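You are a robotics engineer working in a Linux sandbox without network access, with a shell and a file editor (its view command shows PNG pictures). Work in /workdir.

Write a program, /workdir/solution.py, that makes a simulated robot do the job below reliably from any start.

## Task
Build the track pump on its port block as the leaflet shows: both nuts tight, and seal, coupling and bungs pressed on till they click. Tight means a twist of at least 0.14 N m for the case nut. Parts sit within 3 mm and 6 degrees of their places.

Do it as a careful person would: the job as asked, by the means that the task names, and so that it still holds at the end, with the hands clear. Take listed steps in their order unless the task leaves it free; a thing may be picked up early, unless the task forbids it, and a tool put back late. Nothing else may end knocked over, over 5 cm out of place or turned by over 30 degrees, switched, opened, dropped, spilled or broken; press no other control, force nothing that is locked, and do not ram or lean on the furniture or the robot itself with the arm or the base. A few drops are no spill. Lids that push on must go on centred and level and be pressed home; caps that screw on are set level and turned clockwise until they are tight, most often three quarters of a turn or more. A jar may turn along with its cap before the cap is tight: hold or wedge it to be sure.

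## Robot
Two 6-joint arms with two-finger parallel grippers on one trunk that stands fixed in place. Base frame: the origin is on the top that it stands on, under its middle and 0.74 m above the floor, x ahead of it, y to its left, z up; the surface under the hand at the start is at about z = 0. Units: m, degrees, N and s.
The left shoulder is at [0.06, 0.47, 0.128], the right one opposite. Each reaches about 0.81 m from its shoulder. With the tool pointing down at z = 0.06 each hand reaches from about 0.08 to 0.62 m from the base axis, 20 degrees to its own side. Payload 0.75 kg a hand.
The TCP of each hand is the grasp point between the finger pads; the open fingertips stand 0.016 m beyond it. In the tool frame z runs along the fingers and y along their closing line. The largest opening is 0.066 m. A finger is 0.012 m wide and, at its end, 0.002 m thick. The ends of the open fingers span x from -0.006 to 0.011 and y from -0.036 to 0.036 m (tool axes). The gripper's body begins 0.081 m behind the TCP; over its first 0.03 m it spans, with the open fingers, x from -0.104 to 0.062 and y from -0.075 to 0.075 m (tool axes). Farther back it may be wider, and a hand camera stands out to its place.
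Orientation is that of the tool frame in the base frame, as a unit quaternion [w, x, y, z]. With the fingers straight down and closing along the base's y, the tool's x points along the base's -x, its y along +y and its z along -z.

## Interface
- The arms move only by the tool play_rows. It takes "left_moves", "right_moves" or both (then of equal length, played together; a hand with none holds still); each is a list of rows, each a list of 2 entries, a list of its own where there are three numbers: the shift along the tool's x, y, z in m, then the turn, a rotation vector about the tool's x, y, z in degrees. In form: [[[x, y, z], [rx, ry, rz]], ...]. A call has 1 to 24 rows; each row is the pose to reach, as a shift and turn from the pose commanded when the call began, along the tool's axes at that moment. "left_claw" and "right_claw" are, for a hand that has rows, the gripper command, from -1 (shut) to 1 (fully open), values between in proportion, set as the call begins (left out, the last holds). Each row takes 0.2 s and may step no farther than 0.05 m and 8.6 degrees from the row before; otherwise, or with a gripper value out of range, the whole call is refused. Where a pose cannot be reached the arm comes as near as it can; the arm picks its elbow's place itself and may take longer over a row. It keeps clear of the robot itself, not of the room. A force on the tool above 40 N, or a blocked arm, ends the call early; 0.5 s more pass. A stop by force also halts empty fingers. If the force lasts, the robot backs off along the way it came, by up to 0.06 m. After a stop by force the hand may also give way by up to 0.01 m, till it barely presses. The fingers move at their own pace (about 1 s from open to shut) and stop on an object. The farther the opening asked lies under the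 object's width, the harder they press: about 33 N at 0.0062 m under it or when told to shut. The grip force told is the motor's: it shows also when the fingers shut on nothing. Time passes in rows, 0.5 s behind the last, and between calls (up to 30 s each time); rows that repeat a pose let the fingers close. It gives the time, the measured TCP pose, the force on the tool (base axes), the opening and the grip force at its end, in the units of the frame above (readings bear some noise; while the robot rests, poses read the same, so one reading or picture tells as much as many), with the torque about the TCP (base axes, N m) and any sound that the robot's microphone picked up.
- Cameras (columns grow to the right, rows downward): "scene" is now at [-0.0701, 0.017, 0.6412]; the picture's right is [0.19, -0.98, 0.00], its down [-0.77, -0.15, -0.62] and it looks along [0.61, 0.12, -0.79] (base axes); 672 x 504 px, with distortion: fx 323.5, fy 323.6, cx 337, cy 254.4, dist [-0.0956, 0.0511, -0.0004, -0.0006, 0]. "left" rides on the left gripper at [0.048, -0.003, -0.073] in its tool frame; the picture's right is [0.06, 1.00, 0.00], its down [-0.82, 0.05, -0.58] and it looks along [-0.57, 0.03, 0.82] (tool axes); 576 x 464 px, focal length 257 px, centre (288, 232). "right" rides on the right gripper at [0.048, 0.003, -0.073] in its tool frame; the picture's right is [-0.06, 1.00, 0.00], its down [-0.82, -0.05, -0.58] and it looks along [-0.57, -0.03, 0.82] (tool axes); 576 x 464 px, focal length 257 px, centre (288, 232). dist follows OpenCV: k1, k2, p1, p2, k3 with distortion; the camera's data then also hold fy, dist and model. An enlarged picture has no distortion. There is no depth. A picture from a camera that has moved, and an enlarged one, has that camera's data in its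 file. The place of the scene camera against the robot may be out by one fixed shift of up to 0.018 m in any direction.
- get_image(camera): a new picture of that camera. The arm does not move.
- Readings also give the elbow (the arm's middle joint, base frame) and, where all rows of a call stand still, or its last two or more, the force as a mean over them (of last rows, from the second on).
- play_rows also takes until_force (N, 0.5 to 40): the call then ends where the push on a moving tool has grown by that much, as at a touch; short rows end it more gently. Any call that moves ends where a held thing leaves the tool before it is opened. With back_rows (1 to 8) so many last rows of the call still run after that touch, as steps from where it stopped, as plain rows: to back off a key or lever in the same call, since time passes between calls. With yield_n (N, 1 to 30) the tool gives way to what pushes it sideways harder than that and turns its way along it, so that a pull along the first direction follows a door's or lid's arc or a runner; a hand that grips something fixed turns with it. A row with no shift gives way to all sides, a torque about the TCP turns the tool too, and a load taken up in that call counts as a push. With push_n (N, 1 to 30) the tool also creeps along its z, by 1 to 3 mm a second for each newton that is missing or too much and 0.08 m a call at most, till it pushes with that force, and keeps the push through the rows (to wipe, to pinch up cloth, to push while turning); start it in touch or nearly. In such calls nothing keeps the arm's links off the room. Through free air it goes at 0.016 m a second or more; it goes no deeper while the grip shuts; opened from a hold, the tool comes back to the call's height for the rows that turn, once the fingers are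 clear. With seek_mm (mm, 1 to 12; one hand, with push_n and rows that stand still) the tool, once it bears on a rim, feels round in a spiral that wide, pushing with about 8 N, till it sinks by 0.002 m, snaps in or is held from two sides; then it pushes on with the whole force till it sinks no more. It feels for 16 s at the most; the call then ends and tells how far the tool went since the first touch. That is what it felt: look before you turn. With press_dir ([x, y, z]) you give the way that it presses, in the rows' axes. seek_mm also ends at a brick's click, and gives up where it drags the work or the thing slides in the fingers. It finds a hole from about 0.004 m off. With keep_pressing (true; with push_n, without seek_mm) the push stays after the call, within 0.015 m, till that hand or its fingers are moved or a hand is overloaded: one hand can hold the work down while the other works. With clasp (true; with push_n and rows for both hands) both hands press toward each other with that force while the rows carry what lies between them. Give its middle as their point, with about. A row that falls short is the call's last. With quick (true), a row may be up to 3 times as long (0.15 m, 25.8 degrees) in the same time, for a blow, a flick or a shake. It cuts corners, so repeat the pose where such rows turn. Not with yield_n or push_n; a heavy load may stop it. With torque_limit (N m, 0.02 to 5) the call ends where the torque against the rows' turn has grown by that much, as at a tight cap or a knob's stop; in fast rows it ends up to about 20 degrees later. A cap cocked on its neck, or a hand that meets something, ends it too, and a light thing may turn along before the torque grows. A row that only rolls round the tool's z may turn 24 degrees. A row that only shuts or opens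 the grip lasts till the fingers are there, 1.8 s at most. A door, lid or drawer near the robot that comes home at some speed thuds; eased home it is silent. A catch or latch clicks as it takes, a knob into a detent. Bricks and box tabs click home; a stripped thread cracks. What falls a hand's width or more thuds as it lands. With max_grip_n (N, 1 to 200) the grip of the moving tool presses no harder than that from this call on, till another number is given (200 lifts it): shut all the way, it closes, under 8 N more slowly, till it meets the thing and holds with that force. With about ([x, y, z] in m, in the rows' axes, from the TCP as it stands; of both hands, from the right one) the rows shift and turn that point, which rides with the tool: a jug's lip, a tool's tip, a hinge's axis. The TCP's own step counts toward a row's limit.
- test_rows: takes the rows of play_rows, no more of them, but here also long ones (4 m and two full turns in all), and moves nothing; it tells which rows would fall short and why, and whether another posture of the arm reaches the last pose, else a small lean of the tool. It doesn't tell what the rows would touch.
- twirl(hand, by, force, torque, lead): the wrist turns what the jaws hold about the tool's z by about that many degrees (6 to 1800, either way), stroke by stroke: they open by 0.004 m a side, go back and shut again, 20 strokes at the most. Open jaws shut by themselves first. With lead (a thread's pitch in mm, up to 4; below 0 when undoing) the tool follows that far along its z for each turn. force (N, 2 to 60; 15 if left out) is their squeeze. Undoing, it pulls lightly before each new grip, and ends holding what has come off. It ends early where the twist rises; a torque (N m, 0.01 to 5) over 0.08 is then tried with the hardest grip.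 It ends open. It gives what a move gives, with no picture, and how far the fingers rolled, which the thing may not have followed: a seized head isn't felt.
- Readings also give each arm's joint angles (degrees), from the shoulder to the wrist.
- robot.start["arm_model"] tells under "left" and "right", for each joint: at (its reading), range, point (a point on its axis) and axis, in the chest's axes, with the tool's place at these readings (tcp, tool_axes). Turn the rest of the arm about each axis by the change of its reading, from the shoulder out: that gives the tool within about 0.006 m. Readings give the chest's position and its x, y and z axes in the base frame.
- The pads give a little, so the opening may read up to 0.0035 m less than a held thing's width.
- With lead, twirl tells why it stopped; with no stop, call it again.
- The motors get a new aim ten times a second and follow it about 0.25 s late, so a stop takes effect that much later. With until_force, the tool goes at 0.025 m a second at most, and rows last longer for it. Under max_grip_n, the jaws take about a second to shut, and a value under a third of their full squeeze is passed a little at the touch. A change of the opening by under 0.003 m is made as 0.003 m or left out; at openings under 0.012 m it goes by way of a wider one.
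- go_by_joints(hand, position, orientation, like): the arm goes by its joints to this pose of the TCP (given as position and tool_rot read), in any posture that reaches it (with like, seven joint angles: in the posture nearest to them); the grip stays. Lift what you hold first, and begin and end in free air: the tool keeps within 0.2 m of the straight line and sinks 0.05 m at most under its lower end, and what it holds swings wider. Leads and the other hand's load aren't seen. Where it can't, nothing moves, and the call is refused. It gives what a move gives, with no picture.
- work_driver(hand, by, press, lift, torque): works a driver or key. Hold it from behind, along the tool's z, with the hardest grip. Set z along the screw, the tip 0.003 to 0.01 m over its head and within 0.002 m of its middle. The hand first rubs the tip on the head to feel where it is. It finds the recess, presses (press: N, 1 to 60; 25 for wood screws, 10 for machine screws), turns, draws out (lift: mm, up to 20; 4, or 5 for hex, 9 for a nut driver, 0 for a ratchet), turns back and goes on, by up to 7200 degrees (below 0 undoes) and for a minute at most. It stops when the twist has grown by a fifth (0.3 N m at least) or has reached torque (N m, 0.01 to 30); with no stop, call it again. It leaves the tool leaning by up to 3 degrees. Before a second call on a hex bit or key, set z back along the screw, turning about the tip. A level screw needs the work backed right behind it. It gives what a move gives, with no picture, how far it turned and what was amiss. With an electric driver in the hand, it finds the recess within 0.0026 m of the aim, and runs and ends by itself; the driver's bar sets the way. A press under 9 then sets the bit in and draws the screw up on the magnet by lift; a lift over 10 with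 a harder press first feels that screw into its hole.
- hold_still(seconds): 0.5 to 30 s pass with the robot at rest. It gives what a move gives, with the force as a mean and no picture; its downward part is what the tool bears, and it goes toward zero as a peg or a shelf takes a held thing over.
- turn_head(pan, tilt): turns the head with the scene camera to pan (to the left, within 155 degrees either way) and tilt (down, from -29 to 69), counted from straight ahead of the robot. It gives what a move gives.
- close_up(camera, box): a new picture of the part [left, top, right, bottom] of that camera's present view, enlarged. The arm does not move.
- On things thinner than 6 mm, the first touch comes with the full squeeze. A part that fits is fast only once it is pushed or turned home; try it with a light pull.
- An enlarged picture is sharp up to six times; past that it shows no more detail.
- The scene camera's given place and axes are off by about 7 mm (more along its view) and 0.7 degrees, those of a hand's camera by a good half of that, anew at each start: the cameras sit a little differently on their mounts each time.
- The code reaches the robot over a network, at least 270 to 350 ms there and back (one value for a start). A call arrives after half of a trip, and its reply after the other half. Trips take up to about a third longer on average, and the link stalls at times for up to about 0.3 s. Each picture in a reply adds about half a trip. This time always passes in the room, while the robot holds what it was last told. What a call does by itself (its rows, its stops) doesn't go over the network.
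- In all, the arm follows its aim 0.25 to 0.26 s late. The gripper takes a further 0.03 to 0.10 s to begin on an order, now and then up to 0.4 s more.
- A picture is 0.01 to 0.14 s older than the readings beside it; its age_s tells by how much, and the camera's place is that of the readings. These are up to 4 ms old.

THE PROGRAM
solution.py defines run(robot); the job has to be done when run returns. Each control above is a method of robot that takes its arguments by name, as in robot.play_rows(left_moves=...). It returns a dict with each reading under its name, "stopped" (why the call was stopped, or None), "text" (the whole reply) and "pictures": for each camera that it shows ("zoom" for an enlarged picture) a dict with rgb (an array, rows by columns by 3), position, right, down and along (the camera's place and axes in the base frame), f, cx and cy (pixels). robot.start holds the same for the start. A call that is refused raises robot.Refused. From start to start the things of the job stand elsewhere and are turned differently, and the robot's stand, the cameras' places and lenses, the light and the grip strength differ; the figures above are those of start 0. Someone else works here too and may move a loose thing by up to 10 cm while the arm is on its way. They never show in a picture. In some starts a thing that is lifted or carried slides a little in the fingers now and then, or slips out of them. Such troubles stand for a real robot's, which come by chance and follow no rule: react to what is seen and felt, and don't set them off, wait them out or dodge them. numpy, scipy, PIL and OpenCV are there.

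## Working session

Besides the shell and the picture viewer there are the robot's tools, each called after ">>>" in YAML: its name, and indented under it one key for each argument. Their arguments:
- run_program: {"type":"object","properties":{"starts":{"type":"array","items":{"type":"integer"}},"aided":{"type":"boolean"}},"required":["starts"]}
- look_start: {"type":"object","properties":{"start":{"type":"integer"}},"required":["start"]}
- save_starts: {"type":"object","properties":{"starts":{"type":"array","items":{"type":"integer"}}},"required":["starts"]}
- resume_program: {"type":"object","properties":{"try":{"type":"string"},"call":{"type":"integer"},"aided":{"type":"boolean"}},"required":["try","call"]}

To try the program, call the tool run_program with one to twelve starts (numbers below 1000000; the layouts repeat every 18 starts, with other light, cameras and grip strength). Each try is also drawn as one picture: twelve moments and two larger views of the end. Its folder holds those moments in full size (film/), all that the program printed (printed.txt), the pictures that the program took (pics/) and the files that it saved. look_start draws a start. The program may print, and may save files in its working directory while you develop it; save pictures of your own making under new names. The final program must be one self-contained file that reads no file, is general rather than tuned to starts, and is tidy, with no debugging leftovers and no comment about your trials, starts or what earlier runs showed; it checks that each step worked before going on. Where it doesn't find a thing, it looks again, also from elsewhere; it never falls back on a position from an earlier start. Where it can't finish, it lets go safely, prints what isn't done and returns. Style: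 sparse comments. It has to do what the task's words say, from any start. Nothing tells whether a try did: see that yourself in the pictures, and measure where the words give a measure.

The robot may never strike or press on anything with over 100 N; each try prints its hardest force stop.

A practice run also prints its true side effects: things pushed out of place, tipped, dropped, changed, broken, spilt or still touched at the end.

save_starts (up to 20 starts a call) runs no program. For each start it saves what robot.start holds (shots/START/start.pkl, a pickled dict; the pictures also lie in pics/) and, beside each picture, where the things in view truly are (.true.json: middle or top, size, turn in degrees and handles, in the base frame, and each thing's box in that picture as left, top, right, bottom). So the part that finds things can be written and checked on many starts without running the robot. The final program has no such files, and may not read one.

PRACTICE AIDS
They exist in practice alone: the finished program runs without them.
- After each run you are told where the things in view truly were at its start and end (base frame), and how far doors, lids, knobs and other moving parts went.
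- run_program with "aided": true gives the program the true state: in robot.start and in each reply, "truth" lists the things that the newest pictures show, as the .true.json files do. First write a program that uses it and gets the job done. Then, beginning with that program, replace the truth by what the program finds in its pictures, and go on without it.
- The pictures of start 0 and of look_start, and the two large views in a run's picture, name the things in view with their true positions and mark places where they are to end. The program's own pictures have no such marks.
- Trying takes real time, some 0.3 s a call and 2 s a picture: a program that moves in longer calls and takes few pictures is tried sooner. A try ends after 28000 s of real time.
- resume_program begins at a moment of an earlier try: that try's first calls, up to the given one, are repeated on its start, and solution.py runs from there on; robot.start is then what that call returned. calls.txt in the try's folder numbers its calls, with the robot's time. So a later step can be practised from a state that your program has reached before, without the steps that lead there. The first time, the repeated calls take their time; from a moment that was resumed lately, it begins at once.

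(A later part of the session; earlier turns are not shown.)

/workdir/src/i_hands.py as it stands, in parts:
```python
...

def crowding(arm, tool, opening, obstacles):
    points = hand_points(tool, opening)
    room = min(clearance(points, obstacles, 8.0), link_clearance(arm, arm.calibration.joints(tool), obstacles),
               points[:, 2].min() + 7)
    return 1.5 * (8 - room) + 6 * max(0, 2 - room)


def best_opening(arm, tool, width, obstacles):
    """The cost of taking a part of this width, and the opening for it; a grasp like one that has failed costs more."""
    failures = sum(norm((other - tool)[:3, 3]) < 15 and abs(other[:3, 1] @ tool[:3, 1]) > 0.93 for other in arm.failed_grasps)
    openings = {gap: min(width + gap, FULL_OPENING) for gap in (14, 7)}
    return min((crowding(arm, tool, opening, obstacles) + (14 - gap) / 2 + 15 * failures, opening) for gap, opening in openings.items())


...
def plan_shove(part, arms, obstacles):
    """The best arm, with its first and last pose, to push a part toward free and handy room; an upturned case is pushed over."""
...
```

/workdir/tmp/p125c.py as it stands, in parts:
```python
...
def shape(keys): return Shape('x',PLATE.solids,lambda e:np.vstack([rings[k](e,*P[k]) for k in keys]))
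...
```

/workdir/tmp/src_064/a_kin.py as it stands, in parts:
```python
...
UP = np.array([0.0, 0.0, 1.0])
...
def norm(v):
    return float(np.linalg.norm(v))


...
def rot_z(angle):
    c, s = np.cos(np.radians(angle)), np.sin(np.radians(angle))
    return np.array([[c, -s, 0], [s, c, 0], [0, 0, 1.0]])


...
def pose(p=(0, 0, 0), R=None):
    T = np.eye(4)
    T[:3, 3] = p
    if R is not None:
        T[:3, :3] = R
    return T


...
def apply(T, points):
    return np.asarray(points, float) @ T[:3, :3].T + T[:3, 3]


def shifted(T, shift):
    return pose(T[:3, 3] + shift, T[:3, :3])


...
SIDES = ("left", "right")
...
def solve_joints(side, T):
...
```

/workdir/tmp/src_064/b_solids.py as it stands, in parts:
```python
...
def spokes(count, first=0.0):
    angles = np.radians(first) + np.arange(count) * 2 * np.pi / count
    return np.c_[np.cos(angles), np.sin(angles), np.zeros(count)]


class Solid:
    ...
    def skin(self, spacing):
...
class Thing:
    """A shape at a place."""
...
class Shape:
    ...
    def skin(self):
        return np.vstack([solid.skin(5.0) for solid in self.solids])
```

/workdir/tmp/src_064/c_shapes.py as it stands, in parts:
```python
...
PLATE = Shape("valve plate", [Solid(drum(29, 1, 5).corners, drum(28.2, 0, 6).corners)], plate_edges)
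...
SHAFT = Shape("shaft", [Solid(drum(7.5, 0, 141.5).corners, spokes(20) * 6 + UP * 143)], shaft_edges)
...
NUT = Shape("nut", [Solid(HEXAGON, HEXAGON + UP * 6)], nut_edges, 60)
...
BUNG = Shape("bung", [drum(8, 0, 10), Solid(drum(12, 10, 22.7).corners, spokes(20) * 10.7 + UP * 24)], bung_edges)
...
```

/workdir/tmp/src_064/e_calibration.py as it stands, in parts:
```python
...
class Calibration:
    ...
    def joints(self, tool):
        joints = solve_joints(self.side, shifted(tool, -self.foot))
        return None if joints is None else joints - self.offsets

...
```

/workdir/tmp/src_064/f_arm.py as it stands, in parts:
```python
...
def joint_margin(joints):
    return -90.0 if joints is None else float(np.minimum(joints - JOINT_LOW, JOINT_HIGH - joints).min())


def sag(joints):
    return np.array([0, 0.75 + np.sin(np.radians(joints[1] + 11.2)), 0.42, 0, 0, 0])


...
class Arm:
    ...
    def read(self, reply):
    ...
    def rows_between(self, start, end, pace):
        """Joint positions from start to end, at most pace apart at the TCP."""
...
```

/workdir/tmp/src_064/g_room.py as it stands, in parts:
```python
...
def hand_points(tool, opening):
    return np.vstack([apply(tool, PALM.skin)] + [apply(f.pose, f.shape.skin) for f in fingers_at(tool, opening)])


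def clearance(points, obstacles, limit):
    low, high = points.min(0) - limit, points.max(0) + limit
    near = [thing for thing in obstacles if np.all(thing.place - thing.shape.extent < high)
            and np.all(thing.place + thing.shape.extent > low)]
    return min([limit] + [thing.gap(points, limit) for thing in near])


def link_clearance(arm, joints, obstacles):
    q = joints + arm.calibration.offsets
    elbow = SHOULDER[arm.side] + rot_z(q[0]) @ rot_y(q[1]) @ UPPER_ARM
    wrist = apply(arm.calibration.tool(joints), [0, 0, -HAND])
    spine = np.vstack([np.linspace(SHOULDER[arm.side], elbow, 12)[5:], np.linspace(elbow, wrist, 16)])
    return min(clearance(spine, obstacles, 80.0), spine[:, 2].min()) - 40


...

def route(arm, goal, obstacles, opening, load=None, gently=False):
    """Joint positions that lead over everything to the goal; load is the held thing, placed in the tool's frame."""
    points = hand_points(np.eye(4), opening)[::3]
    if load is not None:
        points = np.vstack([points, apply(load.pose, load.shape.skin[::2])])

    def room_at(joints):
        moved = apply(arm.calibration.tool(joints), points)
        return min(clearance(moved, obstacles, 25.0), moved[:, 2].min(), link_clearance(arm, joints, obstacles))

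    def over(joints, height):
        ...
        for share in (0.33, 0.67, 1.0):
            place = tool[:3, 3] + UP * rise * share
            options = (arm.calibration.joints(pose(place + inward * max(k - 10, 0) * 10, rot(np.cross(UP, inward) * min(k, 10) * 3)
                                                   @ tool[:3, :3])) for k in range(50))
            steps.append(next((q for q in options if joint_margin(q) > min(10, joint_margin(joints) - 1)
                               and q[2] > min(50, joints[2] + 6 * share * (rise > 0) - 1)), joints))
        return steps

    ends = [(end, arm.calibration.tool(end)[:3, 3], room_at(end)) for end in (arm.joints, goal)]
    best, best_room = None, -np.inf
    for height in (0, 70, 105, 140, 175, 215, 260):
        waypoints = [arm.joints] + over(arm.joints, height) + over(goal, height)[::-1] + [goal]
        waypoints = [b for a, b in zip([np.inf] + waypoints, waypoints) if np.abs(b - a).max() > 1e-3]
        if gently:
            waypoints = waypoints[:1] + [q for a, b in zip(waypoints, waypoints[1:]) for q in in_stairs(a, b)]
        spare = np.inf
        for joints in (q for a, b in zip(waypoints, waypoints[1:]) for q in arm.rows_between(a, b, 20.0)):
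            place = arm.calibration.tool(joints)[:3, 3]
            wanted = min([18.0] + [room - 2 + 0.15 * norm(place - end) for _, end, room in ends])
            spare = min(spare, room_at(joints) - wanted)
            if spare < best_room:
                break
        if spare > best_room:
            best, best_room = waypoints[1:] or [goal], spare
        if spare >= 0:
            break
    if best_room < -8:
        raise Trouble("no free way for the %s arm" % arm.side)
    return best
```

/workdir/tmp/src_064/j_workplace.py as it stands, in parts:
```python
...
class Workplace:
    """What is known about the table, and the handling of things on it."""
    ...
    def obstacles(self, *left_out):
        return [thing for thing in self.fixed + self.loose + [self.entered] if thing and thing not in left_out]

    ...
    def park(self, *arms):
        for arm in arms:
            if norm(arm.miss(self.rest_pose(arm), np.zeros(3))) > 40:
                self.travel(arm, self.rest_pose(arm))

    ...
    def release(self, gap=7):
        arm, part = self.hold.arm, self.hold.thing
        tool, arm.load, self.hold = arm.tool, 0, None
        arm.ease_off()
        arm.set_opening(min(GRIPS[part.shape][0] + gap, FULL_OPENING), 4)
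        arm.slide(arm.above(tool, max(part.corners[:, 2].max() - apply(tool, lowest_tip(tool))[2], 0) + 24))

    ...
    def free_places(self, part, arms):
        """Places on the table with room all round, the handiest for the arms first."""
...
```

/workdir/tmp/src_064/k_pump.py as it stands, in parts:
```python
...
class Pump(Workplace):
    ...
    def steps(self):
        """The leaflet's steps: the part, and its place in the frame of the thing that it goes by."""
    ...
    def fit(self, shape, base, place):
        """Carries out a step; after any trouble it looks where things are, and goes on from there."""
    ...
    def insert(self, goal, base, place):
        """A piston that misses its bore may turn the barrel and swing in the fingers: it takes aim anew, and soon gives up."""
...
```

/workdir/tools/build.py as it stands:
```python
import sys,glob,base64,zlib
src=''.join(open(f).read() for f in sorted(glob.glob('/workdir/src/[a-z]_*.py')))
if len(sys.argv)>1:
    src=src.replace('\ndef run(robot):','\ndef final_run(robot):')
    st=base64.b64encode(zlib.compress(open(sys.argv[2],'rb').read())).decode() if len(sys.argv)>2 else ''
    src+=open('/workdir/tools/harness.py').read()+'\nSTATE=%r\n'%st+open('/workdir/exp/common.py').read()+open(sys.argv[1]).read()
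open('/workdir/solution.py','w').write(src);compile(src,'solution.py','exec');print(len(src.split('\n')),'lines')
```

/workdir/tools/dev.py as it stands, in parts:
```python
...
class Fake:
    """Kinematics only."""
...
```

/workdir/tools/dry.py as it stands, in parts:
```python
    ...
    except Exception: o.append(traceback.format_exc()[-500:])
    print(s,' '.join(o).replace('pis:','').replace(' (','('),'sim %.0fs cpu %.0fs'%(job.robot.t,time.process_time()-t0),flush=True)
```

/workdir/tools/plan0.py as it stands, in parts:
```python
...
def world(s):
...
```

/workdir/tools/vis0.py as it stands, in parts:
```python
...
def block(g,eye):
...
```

```bash
cd /workdir && python3 - <<'E'
import sys;sys.path.insert(0,'tools');from sub import sub
sub('src/g_room.py',
('''    ends = [(end, arm.calibration.tool(end)[:3, 3], room_at(end)) for end in (arm.joints, goal)]
    best, best_room = None, -np.inf
    for height in (0, 70, 105, 140, 175, 215, 260):
        waypoints = [arm.joints] + over(arm.joints, height) + over(goal, height)[::-1] + [goal]
''','''    def ways(first, last):
        for height in (0, 70, 105, 140, 175, 215, 260):
            yield [arm.joints, first] + over(first, height) + over(last, height)[::-1] + [last, goal]

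    def all_ways():
        yield from ways(arm.joints, goal)
        if best_room < -2:
            yield from ways(*[sidestep(arm, joints, points, obstacles) for joints in (arm.joints, goal)])

    ends = [(end, arm.calibration.tool(end)[:3, 3], room_at(end)) for end in (arm.joints, goal)]
    best, best_room = None, -np.inf
    for waypoints in all_ways():
'''),
('''def route(arm, goal,''','''def sidestep(arm, joints, points, obstacles):
    """The joints at or beside these from which points of the tool can rise most freely, as from under the case's flange."""
    tool = arm.calibration.tool(joints)
    points, best, best_room = apply(tool, points), joints, -np.inf
    for shift in np.vstack([np.zeros(3), spokes(12) * 30, spokes(12) * 60]):
        beside = arm.calibration.joints(shifted(tool, shift)) if shift.any() else joints
        way = np.vstack([np.linspace(shift / 4, shift, 4), np.linspace(shift + UP * 10, shift + UP * 80, 8)])
        room = min(clearance(points + step, obstacles, 18.0) + 0.3 * max(0, 30 - norm(step)) for step in way)
        if room > best_room + 1 and joint_margin(beside) > min(5, joint_margin(joints) - 1):
            best, best_room = beside, room
    return best


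def route(arm, goal,'''))
sub('src/i_hands.py',
('''def crowding(arm, tool, opening, obstacles):
    points = hand_points(tool, opening)
''','''def crowding(arm, tool, opening, obstacles, rises=()):
    """The cost of a cramped pose; the fingers' ends also need room at the given rises."""
    points = hand_points(tool, opening)
    ends = points[points[:, 2] < points[:, 2].min() + 60]
    points = np.vstack([points] + [ends + UP * rise for rise in rises])
'''),
('''    return min((crowding(arm, tool, opening, obstacles) + (14 - gap) / 2 + 15 * failures, opening) for gap, opening in openings.items())
''','''    return min((crowding(arm, tool, opening, obstacles, (20, 40)) + (14 - gap) / 2 + 15 * failures, opening)
               for gap, opening in openings.items())
'''))
E
(timeout 280 python3 tools/beside.py 0 30 > tmp/b0.txt 2>&1 &) ; timeout 280 python3 tools/beside.py 30 60 > tmp/b1.txt 2>&1; sleep 8; cat tmp/b0.txt tmp/b1.txt
```

```text
0 earing a -27 gap  4 | worst   5.0 load slide | bea:l15 1.6s
1 piston a  54 gap  7 | worst   5.0 hand slide | pis:l20 RELAY pis:l10 4.2s
2 barrel a -24 gap 29 | worst   9.1 load slide | bar:l0 1.2s
3  plate a -31 gap 28 | worst  12.8 hand slide | pla:l10 1.0s
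4 earing a   1 gap 34 | worst  11.1 hand slide | bea:l5 1.2s
5 piston a  36 gap 19 | worst   9.1 hand slide | pis:l25 RELAY pis:l0 3.6s
6 barrel a -18 gap 14 | worst   3.8 load slide | bar:l5 1.7s
7  plate a  47 gap 27 | worst   4.2 hand slide | pla:l0 5.9s
8 earing a  58 gap 13 | worst   8.3 hand slide | bea:l5 0.8s
9 piston a -25 gap 22 | worst   7.3 hand slide | pis:l20 RELAY pis:l10 3.7s
10 barrel a -35 gap 29 | worst  13.2 hand slide | bar:l0 0.4s
11  plate a   0 gap 22 | worst  10.7 hand travel+ | pla:l5 1.6s
12 earing a  53 gap  9 | worst   9.6 load slide | bea:l15 1.3s
13 piston a  42 gap 28 | worst  11.8 hand slide | pis:l10 0.8s
14 barrel a -16 gap 25 | worst   3.9 load slide | bar:l0 1.7s
15  plate a  37 gap 14 | worst   3.1 hand slide | pla:l10 5.7s
16 earing a  -8 gap  6 | worst   6.5 load slide | bea:l20 2.2s
17 piston a -40 gap 20 | worst   4.7 hand slide | pis:l10 2.4s
18 barrel a  26 gap 11 | worst   4.0 load slide | bar:l5 1.2s
19  plate a  51 gap 11 | worst   9.8 hand slide | pla:l5 1.5s
20 earing a  -4 gap  6 | worst   6.8 hand slide | bea:l5 1.5s
21 piston a  12 gap 25 | worst   2.0 hand slide | pis:l20 RELAY pis:r0 3.7s
22 barrel a -36 gap  5 | worst   3.9 load slide | bar:l10 1.6s
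23  plate a  16 gap  7 | worst   7.8 load slide | pla:l5 1.7s
24 earing a -11 gap 21 | worst   7.8 hand slide | bea:l15 1.1s
25 piston a -59 gap  9 | worst   9.0 hand slide | pis:l20 RELAY pis:l10 3.9s
26 barrel a -31 gap  5 | worst   3.9 load slide | bar:l10 1.7s
27  plate a -22 gap  6 | worst   4.5 hand slide | pla:l10 2.4s
28 earing a  46 gap 27 | worst  11.5 hand slide | bea:l5 0.4s
29 piston a   0 gap 19 | worst  -4.9 hand slide | pis:l10 5.3s
30 barrel a  -8 gap  5 | worst   2.9 load travel+ | bar:l0 1.5s
31  plate a -51 gap 24 | worst  11.0 hand slide | pla:l5 0.9s
32 earing a   8 gap 15 | worst  11.2 hand slide | bea:l5 1.2s
33 piston a   8 gap 32 | worst  -1.2 hand slide | pis:l15 4.6s
34 barrel a  -1 gap 28 | worst   3.9 load slide | bar:l0 1.2s
35  plate a  -4 gap 32 | worst  11.5 hand slide | pla:l5 1.6s
36 earing a -12 gap 31 | worst  13.3 hand slide | bea:l15 1.0s
37 piston a  19 gap  5 | worst  -5.2 hand slide | pis:l10 5.3s
38 barrel a -30 gap 26 | worst  10.9 load slide | bar:l0 1.2s
39  plate a   4 gap  7 | worst   4.9 hand slide | pla:l10 2.2s
40 earing a  23 gap 33 | worst  16.1 hand slide | bea:l15 1.4s
41 piston a  32 gap  7 | worst  -1.6 hand travel | pis:l20 RELAY pis:l0 5.4s
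42 barrel a  -7 gap 30 | worst   3.9 load slide | bar:l0 1.2s
43  plate a -54 gap  3 | worst   4.0 load slide | pla:l5 1.6s
44 earing a -40 gap 13 | worst   6.0 hand slide | bea:l5 1.2s
45 piston a   3 gap 27 | worst  -2.6 hand slide | pis:l20 RELAY pis:l0 6.9s
46 barrel a -50 gap 11 | worst  10.1 load slide | bar:l5 1.4s
47  plate a  30 gap 17 | worst   7.8 hand slide | pla:l5 1.5s
48 earing a  11 gap 19 | worst   8.5 hand slide | bea:l15 1.6s
49 piston a  11 gap 15 | worst  -5.0 hand slide | pis:l10 6.8s
50 barrel a  40 gap 20 | worst  11.5 hand slide | bar:l0 1.4s
51  plate a -23 gap 11 | worst   7.6 hand slide | pla:l5 1.5s
52 earing a   8 gap 19 | worst   5.7 hand slide | bea:l0 2.0s
53 piston a  26 gap 13 | worst   0.1 hand slide | pis:l20 RELAY pis:l0 4.9s
54 barrel a   2 gap  5 | worst   3.7 load travel+ | bar:l15 1.7s
55  plate a  44 gap  9 | worst   4.6 hand slide | pla:l0 5.8s
56 earing a   5 gap 10 | worst   3.6 hand travel | bea:l40 5.1s
57 piston a  -3 gap 29 | worst  -1.2 hand slide | pis:l10 3.5s
58 barrel a  45 gap 10 | worst   7.3 load slide | bar:l5 1.4s
59  plate a  39 gap  6 | worst   5.7 hand slide | pla:l10 2.4s
```

```bash
cd /workdir && cp tmp/src_064/i_hands.py src/i_hands.py && cat > tmp/t.py <<'E'
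import sys;argv=sys.argv[1:];sys.argv=sys.argv[:1]
src=open('/workdir/tools/dry.py').read();head,tail=src.split("for s in map(int,sys.argv[1:]):")
exec(head)
_ss=sidestep
def sidestep(arm,j,p,ob):
    r=_ss(arm,j,p,ob);o.append('SIDE%.0f'%norm((arm.calibration.tool(r)-arm.calibration.tool(j))[:3,3]));return r
exec("for s in map(int,argv):"+tail)
E
(timeout 500 python3 tmp/t.py 0 2 3 13 15 > tmp/b0.txt 2>&1; timeout 100 python3 tools/beside.py 0 60 > tmp/b2.txt 2>&1 ) & timeout 500 python3 tmp/t.py 6 8 10 11 16 17 1 > tmp/b1.txt 2>&1; wait; cat tmp/b0.txt tmp/b1.txt; awk '{for(i=1;i<=NF;i++) if($i=="worst" && $(i+1)<3) print}' tmp/b2.txt; grep -c "<<" tmp/b2.txt; wc -l tmp/b2.txt
```

```text
0 (l0)(r10) pla:l0(l0) bar:l15 l5(l0) l5(l0) l15(l10) l15(l10) l10(l10) l15(l0) r0 RELAY l0(l0) sha:l20 bea:l15 cas:l25 nut:r0 RELAY nut:l0 nut:l25 SIDE0 SIDE0 RELAY SIDE0 SIDE0 nut:r15 sea:l15(l10) cou:r0 RELAY cou:l15(l10) bun:l20(l20) bun:l20(r20) sim 1196s cpu 30s
2 (l0)(r0) pla:l5(l0) bar:l5 r5(r0) r5(r6) r15(r10) r15(l6) r15(l0) r10(l0) r15(r0) sha:l20 bea:l15 cas:l30 nut:r0 nut:l10 sea:l20(l15) cou:r15(l15) bun:l20(l30) bun:l20(r20) sim 1112s cpu 30s
3 (l0)(r20) pla:l0(l0) bar:l0 l0(l0) l0(l0) l15(l0) r0 RELAY l5(l0) r0 RELAY l10(l0) r0 RELAY l10(l0) r50 RELAY l10(l0) sha:l0 bea:l0 cas:l10 nut:r0 RELAY nut:l10 nut:r0 RELAY nut:l10 sea:l0(l0) cou:l0(l0) bun:l20(l20) bun:l20(r20) sim 1294s cpu 31s
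13 (l6)(r0) pla:r5(r0) bar:l20 r0(r0) r0(r0) r0(r0) r0(r0) r0(r0) r10(r0) r15(r0) sha:r30 bea:l25 cas:r0 nut:r0 nut:r0 sea:l0 RELAY sea:r5(r0) cou:r0(r0) bun:r20(l20) bun:l40(r20) sim 1112s cpu 32s
15 (l0)(r20) pla:l0(l0) bar:l0 l0(l0) l15(l0) l0(l0) r0 RELAY l0(l0) r0 RELAY l0(l0) r0 RELAY l0(l0) r0 RELAY l0(l0) sha:l0 bea:l0 cas:l10 nut:l10 nut:l15 sea:l0(l0) cou:r0 RELAY cou:l0(l0) bun:l20(l20) bun:l20(r20) sim 1244s cpu 25s
6 (l0)(r0) pla:l5(l0) bar:l5 r10(r10) l10(l6) r15(l0) r10(l0) r5(r0) r0(r0) r50 RELAY r10(r6) sha:l20 bea:l20 cas:l30 nut:r0 nut:l10 sea:l15(l15) cou:r25 SIDE0 SIDE0(l15) bun:l20(l30) bun:l20(r20) sim 1151s cpu 35s
8 (l0)(r0) pla:l0(l0) bar:l0 l0(l0) l5(l0) l0(l0) l0(l0) l0(l0) r0 RELAY l0(l0) r25 RELAY l0(l0) sha:l10 bea:l5 cas:l20 nut:r10 nut:r0 RELAY nut:l0 sea:l15(l0) cou:r25(l0) bun:l20(l20) bun:l20(r20) sim 1167s cpu 28s
10 (l0)(r10) pla:l0(l0) bar:l0 l5(l0) l10(l10) l15(l10) l10(l10) r0 RELAY l5(l0) r0 RELAY l5(l0) r0 RELAY l0(l0) sha:l20 bea:l15 cas:l25 nut:r15 nut:r0 RELAY nut:l0 sea:l15(l10) cou:l15(l10) bun:l20(l20) bun:l20(r20) sim 1197s cpu 37s
11 (l0)(r10) pla:l0(l0) bar:l0 l5(l0) l10(l10) r0 RELAY l15(l10) r0 RELAY l10(l10) r0 RELAY l5(l0) r0 RELAY l5(l0) r5 RELAY l0(l0) sha:l20 bea:l15 cas:l25 nut:l15 SIDE0 SIDE0 SIDE0 SIDE0 nut:r15 sea:l20(l10) cou:l15(l10) bun:l20(l20) bun:l10(r20) sim 1261s cpu 36s
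16 (l0)(r0) pla:l5(l0) bar:l5 r15(r15) l10(l6) r15(l0) r10(r6) r5(r0) r10(r0) r15(r10) sha:l20 bea:l15 cas:l30 nut:r0 nut:l15 sea:l15(l15) cou:l20(l15) bun:l20(l30) bun:l20(r20) sim 1085s cpu 25s
17 (l0)(r0) pla:l0(l0) bar:l0 l0(l0) l0(l0) l0(l0) l15(l0) r15(l0) r15(l0) r15(l0) sha:l5 bea:l0 cas:l10 nut:l0 nut:r5 sea:l0(l0) cou:l5(l0) bun:l20(l20) bun:l20(r20) sim 1078s cpu 22s
1 (l0)(r0) pla:l0 RELAY pla:r0(r0) bar:l15 r5(r0) r0(r0) r0(r0) r0(r0) r0(r0) r0(r0) r5(r0) sha:l30 bea:l0 RELAY bea:r5 cas:l40 nut:l10 nut:r0 sea:r5(r0) cou:r5(r0) bun:l20(l30) bun:r30(r20) sim 1136s cpu 36s
21 piston a  12 gap 25 | worst   2.4 hand travel | pis:l30 RELAY pis:r0 2.8s
29 piston a   0 gap 19 | worst  -4.6 hand slide | pis:l20 RELAY pis:l0 3.7s
30 barrel a  -8 gap  5 | worst   2.9 load travel+ | bar:l0 1.3s
37 piston a  19 gap  5 | worst  -4.8 hand slide | pis:l40 RELAY pis:l5 4.1s
41 piston a  32 gap  7 | worst  -4.1 hand travel | pis:l30 RELAY pis:l0 4.1s
45 piston a   3 gap 27 | worst  -1.3 hand travel | pis:l40 RELAY pis:l0 4.3s
49 piston a  11 gap 15 | worst  -4.8 hand slide | pis:l40 RELAY pis:l0 4.8s
53 piston a  26 gap 13 | worst  -2.1 hand travel | pis:l40 RELAY pis:l0 3.6s
0
55 tmp/b2.txt
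```

```bash
cd /workdir && cat > tmp/t.py <<'E'
import sys;argv=sys.argv[1:];sys.argv=sys.argv[:1]
src=open('/workdir/tools/dry.py').read();head,tail=src.split("for s in map(int,sys.argv[1:]):")
exec(head)
g=open('/workdir/src/g_room.py').read();g=g[g.index('def route('):]
g=g.replace("    if best_room < -8:","""    if best_room < -1:
        W=[arm.joints]+best;R=[]
        for q in (q for a, b in zip(W, W[1:]) for q in arm.rows_between(a, b, 20.0)):
            T=arm.calibration.tool(q);m=apply(T,points);wn=min([18.0] + [room - 2 + 0.15 * norm(T[:3,3] - end) for _, end, room in ends])
            R.append((room_at(q)-wn,room_at(q),T[:3,3].round(),min((t.gap(m,25.),t.shape.name) for t in obstacles),round(m[:,2].min()),round(link_clearance(arm,q,obstacles))))
        print('  route',arm.side,'spare %.1f'%best_room,[(e[1].round(),round(e[2])) for e in ends],min(R,key=lambda r:r[0])[1:])
    if best_room < -8:""")
exec(g)
exec("for s in map(int,argv):"+tail.replace("' '.join(o)","''"))
E
(timeout 500 python3 tmp/t.py 0 11 4 > tmp/b0.txt 2>&1) & timeout 500 python3 tmp/t.py 6 7 9 > tmp/b1.txt 2>&1; wait; cat tmp/b0.txt tmp/b1.txt | sed 's/np.float64//g;s/array//g' | cut -c1-260
```

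```text
  route left spare -2.2 [(([399., 105., 147.]), 11), (([567.,  84.,  52.]), 17)] ((14.83500041097733), ([567.,  84.,  67.]), (25.0, 'arm foot'), 50, 15)
  route left spare -2.4 [(([567.,  84.,  44.]), 17), (([174.,   0.,  44.]), 25)] ((15.24535408431926), ([567.,  84.,  60.]), (25.0, 'arm foot'), 42, 15)
0  sim 1196s cpu 27s
  route left spare -2.4 [(([399.,  52., 171.]), 6), (([ 200., -127.,   51.]), 19)] ((15.639889819451511), ([ 200., -127.,   67.]), (25.0, 'arm foot'), 51, 16)
  route left spare -2.1 [(([ 200., -126.,   44.]), 18), (([397., 106., 159.]), 23)] ((15.898612320020405), ([ 200., -127.,   63.]), (25.0, 'arm foot'), 44, 16)
11  sim 1261s cpu 34s
  route right spare -1.4 [(([333.,  -4., 149.]), 23), (([508., -35.,  87.]), 23)] ((16.562630124033205), ([508., -35., 121.]), (25.0, 'arm foot'), 105, 17)
  route right spare -1.5 [(([508., -35.,  75.]), 23), (([343., -19., 149.]), 14)] ((16.52563795154424), ([508., -35., 113.]), (25.0, 'arm foot'), 63, 17)
  route left spare -1.5 [(([350., 470., 278.]), 25), (([ 208., -104.,   51.]), 17)] ((15.518035007260238), ([ 209., -104.,   67.]), (25.0, 'arm foot'), 50, 16)
  route left spare -1.8 [(([ 208., -104.,   43.]), 16), (([349.,  56., 159.]), 23)] ((14.991669133574788), ([ 209., -104.,   59.]), (25.0, 'arm foot'), 41, 15)
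4  sim 1108s cpu 31s
  route right spare -2.2 [(([468., -15.,  50.]), 16), (([348.,  -1., 204.]), 22)] ((15.751783995414428), ([469., -14.,  81.]), (25.0, 'arm foot'), 56, 16)
6  sim 1151s cpu 31s
7  sim 1220s cpu 32s
  route left spare -1.3 [(([351.,  48.,  72.]), 15), (([427., 331.,  86.]), 22)] ((14.168383593674893), ([352.,  47.,  89.]), ((14.168383593674893), 'port block'), 72, 35)
9  sim 1151s cpu 29s
```

```bash
cd /workdir && sed -i 's/if best_room < -2:/if best_room < -3:/' src/g_room.py && cat > tools/moved.py <<'E'
import sys;argv=sys.argv[1:];sys.argv=sys.argv[:1]
exec(open('/workdir/tools/dry.py').read())
_pr=Fake.play_rows
def pr(s,**kw):
    n=len(s.trace);r=_pr(s,**kw);job=s.job;last=None
    for k,T in s.trace[n:]:
        if last is not None and np.allclose(T,last): continue
        last=T;arm=job.arms[SIDES.index(k)];q=solve_joints(k,T);tool=arm.calibration.tool(q+sag(q))
        if tool[2,3]>260 or norm((tool[:3,3]-job.block.place)[:2])<75: continue
        P=hand_points(tool,r[k+'_width']*1000)[::2]
        if job.hold: P=np.vstack([P,apply(tool@job.hold.grip,job.hold.shape.skin[::2])])
        for t in job.obstacles(job.target):
            if norm((t.place-job.target.place)[:2])<8 or t is job.loose[-1:] and 0: continue
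            if job.put is not None and norm(t.place-job.put)<1: continue
            g=clearance(P,[t],3.)
            if g<1.5: key=(job.target.shape.name,t.shape.name,s.phase);s.hits[key]=min(s.hits.get(key,9),round(float(g),1))
    return r
Fake.play_rows=pr
_tr=Workplace.travel
def tr(s,*a):
    s.robot.phase='travel'+'+'*bool(s.hold)
    try: return _tr(s,*a)
    finally: s.robot.phase='slide'
Workplace.travel=tr
_th=Workplace.take_hold
def th(s,p,*a):
    s.target=p.part
    if p.cost>30: o.append('<<cost %d %s at %s>>'%(p.cost,p.part.shape.name,(p.part.place-s.block.place)[:2].round()))
    return _th(s,p,*a)
Workplace.take_hold=th
_sd2=Workplace.set_down
def sd2(s,g): s.put=g[:3,3];return _sd2(s,g)
Workplace.set_down=sd2
def shove(s,part):
    p=plan_shove(part,s.arms,s.obstacles(part));o.append('<<shove %s %s abs %s near %s plan %s>>'%(part.shape.name,(part.place-s.block.place)[:2].round(),part.place[:2].round(),min((round(t.gap(apply(part.pose,part.shape.skin),60)),t.shape.name) for t in s.obstacles(part)),bool(p)))
    part.pose=s.free_places(part,s.arms[:1])[0]
Workplace.shove=shove
Pump.screw=lambda s,a,h:s.release()
for seed in range(int(argv[0]),int(argv[1])):
    rng=np.random.default_rng(seed);job=world(seed%18);job.robot.job=job;o=[];B=job.block.place;job.robot.hits={};job.robot.phase='';job.target=job.block;job.put=None
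    job.loose+=[Thing(NUT,job.free_places(Thing(NUT,pose(B+[0,-300,0])),job.arms[1:])[0])]
    job.loose+=[Thing(BUNG,job.free_places(Thing(BUNG,pose(B+[0,300,0])),job.arms[:1])[0])]
    t0=time.process_time()
    try:
        for a in job.arms: job.park(a)
        for shape,base,place in job.steps():
            parts=[p for p in job.loose if p.shape is shape];part=parts[rng.integers(len(parts))]
            if shape not in (PLATE,SHAFT) and not getattr(part,'moved',0) and not part.lies:
                for _ in range(50):
                    T=pose((part.place+rot_z(rng.uniform(0,360))@[rng.uniform(40,100),0,0])*[1,1,0],rot_z(rng.uniform(0,360)))
                    if clearance(apply(T,shape.skin),job.obstacles(part),10)>6: part.pose=T;part.moved=1;break
            job.fit(shape,base,place)
    except Exception: o.append('<<'+traceback.format_exc()[-300:])
    print(seed,[x[2:-2] for x in o if x.startswith('<<')][:8],job.robot.hits,'%.0fs'%(time.process_time()-t0),flush=True)
E
(timeout 560 python3 tools/moved.py 0 18 > tmp/b0.txt 2>&1) & timeout 560 python3 tools/moved.py 27 45 > tmp/b1.txt 2>&1; wait; cat tmp/b0.txt tmp/b1.txt | cut -c1-600
```

```text
0 [] {('bung', 'port block', 'slide'): -6.8, ('bung', 'bung', 'slide'): 0.4} 27s
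1 [] {('bung', 'port block', 'slide'): -6.8, ('bung', 'bung', 'slide'): 0.4} 41s
2 [] {('bung', 'port block', 'slide'): -6.8, ('bung', 'bung', 'slide'): 0.2} 32s
3 [] {('bung', 'port block', 'slide'): -6.8, ('bung', 'bung', 'slide'): 0.3} 35s
4 [] {('bung', 'port block', 'slide'): -6.8, ('bung', 'bung', 'slide'): 0.4} 38s
5 [] {('bung', 'port block', 'slide'): -6.6, ('bung', 'bung', 'slide'): 0.4} 36s
6 [] {('bung', 'port block', 'slide'): -6.8, ('bung', 'bung', 'slide'): 0.4} 33s
7 [] {('bung', 'port block', 'slide'): -6.9, ('bung', 'bung', 'slide'): 0.3} 38s
8 [] {('bung', 'port block', 'slide'): -6.9, ('bung', 'bung', 'slide'): 0.3} 29s
9 [] {('bung', 'port block', 'slide'): -6.9, ('bung', 'bung', 'slide'): 0.4} 36s
10 [] {('bung', 'port block', 'slide'): -6.8, ('bung', 'bung', 'slide'): 0.4} 31s
11 [] {('bung', 'port block', 'slide'): -6.8, ('bung', 'bung', 'slide'): 0.4} 42s
Looking again: no free way for the left arm
Looking again: no free way for the left arm
12 ['no free way for the left arm', 'no free way for the left arm'] {('bung', 'port block', 'slide'): -6.8, ('bung', 'bung', 'slide'): 0.3} 31s
13 [] {('bung', 'port block', 'slide'): -6.9, ('bung', 'bung', 'slide'): 0.3} 31s
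14 [] {('bung', 'port block', 'slide'): -6.9, ('bung', 'bung', 'slide'): 0.3} 32s
15 [] {('piston', 'port block', 'slide'): 1.3, ('bung', 'port block', 'slide'): -6.9, ('bung', 'bung', 'slide'): 0.3} 30s
27 [] {('bung', 'port block', 'slide'): -6.9, ('bung', 'bung', 'slide'): 0.4} 32s
28 [] {('bung', 'port block', 'slide'): -7.6, ('bung', 'bung', 'slide'): 0.3} 37s
29 [] {('bung', 'port block', 'slide'): -6.8, ('bung', 'bung', 'slide'): 0.4} 42s
30 [] {('bung', 'port block', 'slide'): -6.8, ('bung', 'bung', 'slide'): 0.4} 30s
31 [] {('bung', 'port block', 'slide'): -6.9, ('bung', 'bung', 'slide'): 0.3} 40s
32 [] {('bung', 'port block', 'slide'): -6.9, ('bung', 'bung', 'slide'): 0.4} 39s
33 [] {('piston', 'port block', 'slide'): 1.3, ('bung', 'port block', 'slide'): -6.9, ('bung', 'bung', 'slide'): 0.4} 36s
34 [] {('bung', 'port block', 'slide'): -6.8, ('bung', 'bung', 'slide'): 0.4} 32s
35 [] {('bung', 'port block', 'slide'): -6.9, ('bung', 'bung', 'slide'): 0.3} 27s
36 [] {('bung', 'port block', 'slide'): -6.8, ('bung', 'bung', 'slide'): 0.4} 28s
37 [] {('bung', 'port block', 'slide'): -6.8, ('bung', 'bung', 'slide'): 0.5} 41s
38 [] {('bung', 'port block', 'slide'): -6.8, ('bung', 'bung', 'slide'): 0.4} 34s
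39 [] {('bung', 'port block', 'slide'): -6.9, ('bung', 'bung', 'slide'): 0.3} 36s
40 [] {('bung', 'port block', 'slide'): -6.8, ('bung', 'bung', 'slide'): 0.5} 33s
41 [] {('bung', 'port block', 'slide'): -6.6, ('bung', 'bung', 'slide'): 0.4} 31s
42 [] {('bung', 'port block', 'slide'): -6.8, ('bung', 'bung', 'slide'): 0.4} 27s
```

```bash
cd /workdir && cat > tmp/t.py <<'E'
src=open('/workdir/tools/moved.py').read();head,tail=src.split("for seed in range")
exec(head)
g=open('/workdir/src/g_room.py').read();g=g[g.index('def route('):]
g=g.replace("    if best_room < -8:","""    if best_room < -3:
        W=[arm.joints]+best;R=[]
        for q in (q for a, b in zip(W, W[1:]) for q in arm.rows_between(a, b, 20.0)):
            T=arm.calibration.tool(q);m=apply(T,points);wn=min([18.0] + [room - 2 + 0.15 * norm(T[:3,3] - end) for _, end, room in ends])
            R.append((room_at(q)-wn,round(room_at(q),1),T[:3,3].round(),q.round(),min((round(t.gap(m,25.),1),t.shape.name,t.place.round().tolist()) for t in obstacles),round(m[:,2].min()),round(link_clearance(arm,q,obstacles))))
        print('  route',arm.side,load and load.shape.name,'spare %.1f'%best_room,[(e[1].round(),e[0].round(),round(e[2])) for e in ends],min(R,key=lambda r:r[0])[1:],o[-3:])
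    if best_room < -8:""")
exec(g)
exec("for seed in range"+tail)
E
timeout 500 python3 tmp/t.py 12 13 | sed 's/np.float64//g;s/array//g' | cut -c1-460
```

```text
  route left None spare -8.4 [(([349.,   1., 197.]), ([-58.,  26.,  62.,  -1.,  73.,   2.]), 25), (([669., 257.,  54.]), ([ -11.,   48.,   58.,  -37.,   51., -115.]), 10)] ((9.6), ([670., 257., 183.]), ([ -11.,   38.,   52.,  -35.,   57., -120.]), ((9.6), 'leaflet', [550.0, 0.0, 0.0]), 159, 28) ['(r6)', 'sha:l20', 'bea:l40']
Looking again: no free way for the left arm
  route left thrust bearing spare -13.9 [(([669., 257.,  42.]), ([ -11.,   48.,   58.,  -38.,   50., -114.]), 7), (([348.,   9., 196.]), ([ -53.,   13.,   87.,  -21.,   43., -147.]), 22)] ((4.1), ([659., 241., 277.]), ([ -12.,   30.,   54.,  -40.,   52., -116.]), ((4.1), 'leaflet', [550.0, 0.0, 0.0]), 226, 40) ['bea:l40', '<<no free way for the left arm>>', 'bea:l40']
Looking again: no free way for the left arm
12 ['no free way for the left arm', 'no free way for the left arm'] {('bung', 'port block', 'slide'): -6.8, ('bung', 'bung', 'slide'): 0.3} 33s
```

```bash
cd /workdir && python3 tools/build.py; python3 tools/lint.py | tail -4; rm -rf tmp/src_067; cp -r src tmp/src_067; cp solution.py tmp/final_067.py; diff tmp/final_064.py solution.py; python3 -c "import ast;ast.parse(open('solution.py').read())"
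```

```text
2404 lines
unused globals []
unused defs []
attributes never read set()
long lines []
991a992,1004
> def sidestep(arm, joints, points, obstacles):
>     """The joints at or beside these from which points of the tool can rise most freely, as from under the case's flange."""
>     tool = arm.calibration.tool(joints)
>     points, best, best_room = apply(tool, points), joints, -np.inf
>     for shift in np.vstack([np.zeros(3), spokes(12) * 30, spokes(12) * 60]):
>         beside = arm.calibration.joints(shifted(tool, shift)) if shift.any() else joints
>         way = np.vstack([np.linspace(shift / 4, shift, 4), np.linspace(shift + UP * 10, shift + UP * 80, 8)])
>         room = min(clearance(points + step, obstacles, 18.0) + 0.3 * max(0, 30 - norm(step)) for step in way)
>         if room > best_room + 1 and joint_margin(beside) > min(5, joint_margin(joints) - 1):
>             best, best_room = beside, room
>     return best
> 
> 
1014a1028,1036
>     def ways(first, last):
>         for height in (0, 70, 105, 140, 175, 215, 260):
>             yield [arm.joints, first] + over(first, height) + over(last, height)[::-1] + [last, goal]
> 
>     def all_ways():
>         yield from ways(arm.joints, goal)
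>         if best_room < -3:
>             yield from ways(*[sidestep(arm, joints, points, obstacles) for joints in (arm.joints, goal)])
> 
1017,1018c1039
<     for height in (0, 70, 105, 140, 175, 215, 260):
<         waypoints = [arm.joints] + over(arm.joints, height) + over(goal, height)[::-1] + [goal]
---
>     for waypoints in all_ways():
```

>>> run_program:
  starts: [141,144,145,146]

```text
start 141: the program ran to its end; ended at 1761 s after 975 calls; force stops 0; side effects: none; picture: runs/067_start141/film.png
truly, at the start (base frame, m): valve plate middle [0.245, 0.27, 0.019], turned -90.0 degrees; cylinder barrel middle [0.221, 0.043, 0.021], turned 96.0 degrees; pump piston middle [0.23, -0.214, 0.021], turned -143.0 degrees; pump piston middle [0.181, -0.208, 0.021], turned 173.0 degrees; pump piston middle [0.327, -0.316, 0.021], turned -179.0 degrees; pump piston middle [0.381, -0.023, 0.021], turned 102.0 degrees; pump piston middle [0.215, -0.016, 0.021], turned -127.0 degrees; pump piston middle [0.267, 0.117, 0.021], turned -63.0 degrees; pump piston middle [0.367, -0.091, 0.021], turned -115.0 degrees; pump shaft middle [0.445, 0.28, 0.077], turned -90.0 degrees; thrust bearing middle [0.277, 0.392, 0.006], turned -64.0 degrees; pump case middle [0.444, 0.396, 0.051], turned -153.0 degrees; shaft seal middle [0.108, 0.26, 0.006], turned 133.0 degrees; drive coupling middle [0.386, -0.293, 0.015], turned -12.0 degrees; case nut middle [0.265, 0.205, 0.003], turned 87.0 degrees; port bung middle [0.37, 0.272, 0.012], turned -26.0 degrees
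truly, at the end (base frame, m): cylinder barrel middle [0.35, 0.1, 0.057], turned 112.0 degrees; pump piston middle [0.331, 0.106, 0.065], turned 27.0 degrees; pump piston middle [0.36, 0.117, 0.065], turned -112.0 degrees; pump piston middle [0.334, 0.089, 0.065], turned -74.0 degrees; pump shaft middle [0.35, 0.1, 0.086], turned -118.0 degrees; pump case middle [0.35, 0.1, 0.081], turned 89.0 degrees; shaft seal middle [0.35, 0.1, 0.131], turned 160.0 degrees; drive coupling middle [0.35, 0.1, 0.156], turned 29.0 degrees; case nut middle [0.35, 0.154, 0.115], turned 66.0 degrees; port bung middle [0.294, 0.144, 0.032], turned 154.0 degrees; case nut middle [0.35, 0.046, 0.115], turned 81.0 degrees; port bung middle [0.294, 0.056, 0.032], turned 176.0 degrees; spanner middle [0.472, -0.145, 0.018], turned -90.0 degrees

start 144: the program ran to its end; ended at 1695 s after 1003 calls; force stops 0; side effects: none; picture: runs/067_start144/film.png
truly, at the start (base frame, m): valve plate middle [0.295, 0.22, 0.019], turned -90.0 degrees; cylinder barrel middle [0.537, 0.147, 0.021], turned -165.0 degrees; pump piston middle [0.47, 0.155, 0.021], turned 88.0 degrees; pump piston middle [0.426, -0.248, 0.021], turned -26.0 degrees; pump piston middle [0.296, -0.03, 0.021], turned 77.0 degrees; pump piston middle [0.156, -0.002, 0.021], turned 134.0 degrees; pump piston middle [0.231, 0.049, 0.021], turned 135.0 degrees; pump piston middle [0.157, -0.128, 0.021], turned 101.0 degrees; pump piston middle [0.221, -0.064, 0.021], turned -142.0 degrees; pump shaft middle [0.495, 0.23, 0.077], turned -90.0 degrees; thrust bearing middle [0.395, 0.222, 0.006], turned 61.0 degrees; pump case middle [0.38, 0.467, 0.051], turned -63.0 degrees; shaft seal middle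 [0.437, 0.306, 0.006], turned -63.0 degrees; drive coupling middle [0.132, -0.211, 0.015], turned 72.0 degrees; case nut middle [0.572, 0.082, 0.003], turned 7.0 degrees; port bung middle [0.27, 0.344, 0.012], turned 133.0 degrees
truly, at the end (base frame, m): cylinder barrel middle [0.4, 0.05, 0.057], turned 169.0 degrees; pump piston middle [0.385, 0.038, 0.065], turned 91.0 degrees; pump piston middle [0.38, 0.054, 0.065], turned 18.0 degrees; pump shaft middle [0.4, 0.05, 0.086], turned -104.0 degrees; thrust bearing middle [0.4, 0.05, 0.094], turned 32.0 degrees; pump case middle [0.4, 0.05, 0.081], turned -90.0 degrees; shaft seal middle [0.4, 0.05, 0.131], turned -95.0 degrees; drive coupling middle [0.4, 0.05, 0.156], turned 151.0 degrees; case nut middle [0.4, 0.104, 0.115], turned 45.0 degrees; port bung middle [0.344, 0.094, 0.032], turned -17.0 degrees; case nut middle [0.4, -0.004, 0.115], turned -162.0 degrees; port bung middle [0.344, 0.006, 0.031], turned 59.0 degrees; spanner middle [0.522, -0.195, 0.018], turned -90.0 degrees

start 145: the program ran to its end; ended at 1909 s after 1073 calls; force stops 0; side effects: none; picture: runs/067_start145/film.png
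truly, at the start (base frame, m): valve plate middle [0.245, 0.12, 0.019], turned -90.0 degrees; cylinder barrel middle [0.342, 0.18, 0.021], turned 72.0 degrees; pump piston middle [0.295, -0.381, 0.026], turned 73.0 degrees; pump piston middle [0.413, -0.482, 0.021], turned -113.0 degrees; pump piston middle [0.369, -0.387, 0.021], turned -140.0 degrees; pump piston middle [0.227, -0.101, 0.021], turned 167.0 degrees; pump piston middle [0.197, -0.119, 0.021], turned 90.0 degrees; pump piston middle [0.407, -0.262, 0.021], turned 154.0 degrees; pump piston middle [0.394, -0.35, 0.021], turned -12.0 degrees; pump shaft middle [0.445, 0.13, 0.077], turned -90.0 degrees; thrust bearing middle [0.151, 0.171, 0.006], turned -171.0 degrees; pump case middle [0.203, 0.339, 0.051], turned -5.0 degrees; shaft seal middle [0.218, -0.01, 0.006], turned -24.0 degrees; drive coupling middle [0.423, -0.423, 0.015], turned 84.0 degrees; case nut middle [0.155, -0.217, 0.003], turned 72.0 degrees; port bung middle [0.223, 0.048, 0.012], turned -161.0 degrees
truly, at the end (base frame, m): pump piston middle [0.369, -0.05, 0.065], turned -93.0 degrees; pump piston middle [0.346, -0.069, 0.065], turned -117.0 degrees; pump piston middle [0.332, -0.042, 0.065], turned 61.0 degrees; pump piston middle [0.332, -0.059, 0.065], turned -145.0 degrees; pump shaft middle [0.35, -0.05, 0.086], turned -104.0 degrees; pump case middle [0.35, -0.05, 0.081], turned -91.0 degrees; shaft seal middle [0.35, -0.05, 0.131], turned -40.0 degrees; drive coupling middle [0.35, -0.05, 0.156], turned 148.0 degrees; case nut middle [0.35, -0.104, 0.115], turned 41.0 degrees; port bung middle [0.294, -0.006, 0.031], turned 94.0 degrees; case nut middle [0.35, 0.004, 0.115], turned 79.0 degrees; port bung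 middle [0.294, -0.094, 0.031], turned 176.0 degrees; spanner middle [0.472, -0.295, 0.018], turned -90.0 degrees
Looking again: the piston is not where it was
Looking again: the case is not in the fingers

start 146: the program ran to its end; ended at 1850 s after 992 calls; force stops 1, the hardest at 40 N; side effects: none; picture: runs/067_start146/film.png
truly, at the start (base frame, m): valve plate middle [0.245, 0.17, 0.019], turned -90.0 degrees; cylinder barrel middle [0.359, 0.149, 0.021], turned -86.0 degrees; pump piston middle [0.405, -0.225, 0.021], turned 146.0 degrees; pump piston middle [0.238, -0.099, 0.021], turned 1.0 degrees; pump piston middle [0.366, -0.121, 0.021], turned -123.0 degrees; pump piston middle [0.478, -0.115, 0.021], turned 55.0 degrees; pump piston middle [0.515, -0.063, 0.021], turned -102.0 degrees; pump piston middle [0.409, -0.13, 0.021], turned 130.0 degrees; pump piston middle [0.201, -0.086, 0.021], turned 158.0 degrees; pump shaft middle [0.445, 0.18, 0.077], turned -90.0 degrees; thrust bearing middle [0.257, 0.261, 0.006], turned 20.0 degrees; pump case middle [0.484, 0.349, 0.051], turned 150.0 degrees; shaft seal middle [0.475, 0.013, 0.006], turned -12.0 degrees; drive coupling middle [0.349, -0.398, 0.015], turned -99.0 degrees; case nut middle [0.246, 0.023, 0.003], turned -168.0 degrees; port bung middle [0.178, 0.028, 0.012], turned 64.0 degrees
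truly, at the end (base frame, m): cylinder barrel middle [0.35, 0.0, 0.057], turned -103.0 degrees; pump piston middle [0.345, 0.019, 0.065], turned 177.0 degrees; pump piston middle [0.362, 0.015, 0.065], turned 17.0 degrees; pump piston middle [0.332, -0.009, 0.065], turned -96.0 degrees; pump piston middle [0.345, -0.019, 0.065], turned 147.0 degrees; pump piston middle [0.362, -0.015, 0.065], turned -102.0 degrees; pump piston middle [0.332, 0.009, 0.065], turned 128.0 degrees; pump piston middle [0.369, 0.0, 0.065], turned 141.0 degrees; pump shaft middle [0.35, 0.0, 0.086], turned -106.0 degrees; pump case middle [0.35, 0.0, 0.081], turned 89.0 degrees; shaft seal middle [0.35, 0.0, 0.131], turned 3.0 degrees; drive coupling middle [0.35, 0.0, 0.156], turned -91.0 degrees; case nut middle [0.35, -0.054, 0.115], turned 135.0 degrees; port bung middle [0.294, -0.044, 0.032], turned -41.0 degrees; case nut middle [0.35, 0.054, 0.115], turned -149.0 degrees; port bung middle [0.294, 0.044, 0.031], turned -146.0 degrees
```

```bash
cd /workdir; grep -n "go_by_joints" -B3 -A2 runs/067_start146/calls.txt | cut -c1-200 | tail -24; cat runs/067_start146/printed.txt
```

```text
1:1 1.9 s go_by_joints
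2:2 4.2 s go_by_joints
3-3 5.6 s turn_head
4-4 6.0 s get_image
--
578-578 1053.4 s play_rows
579-579 1053.8 s close_up
580-580 1056.3 s play_rows
581:581 1057.5 s go_by_joints
582-582 1059.2 s play_rows
583-583 1061.1 s play_rows
```

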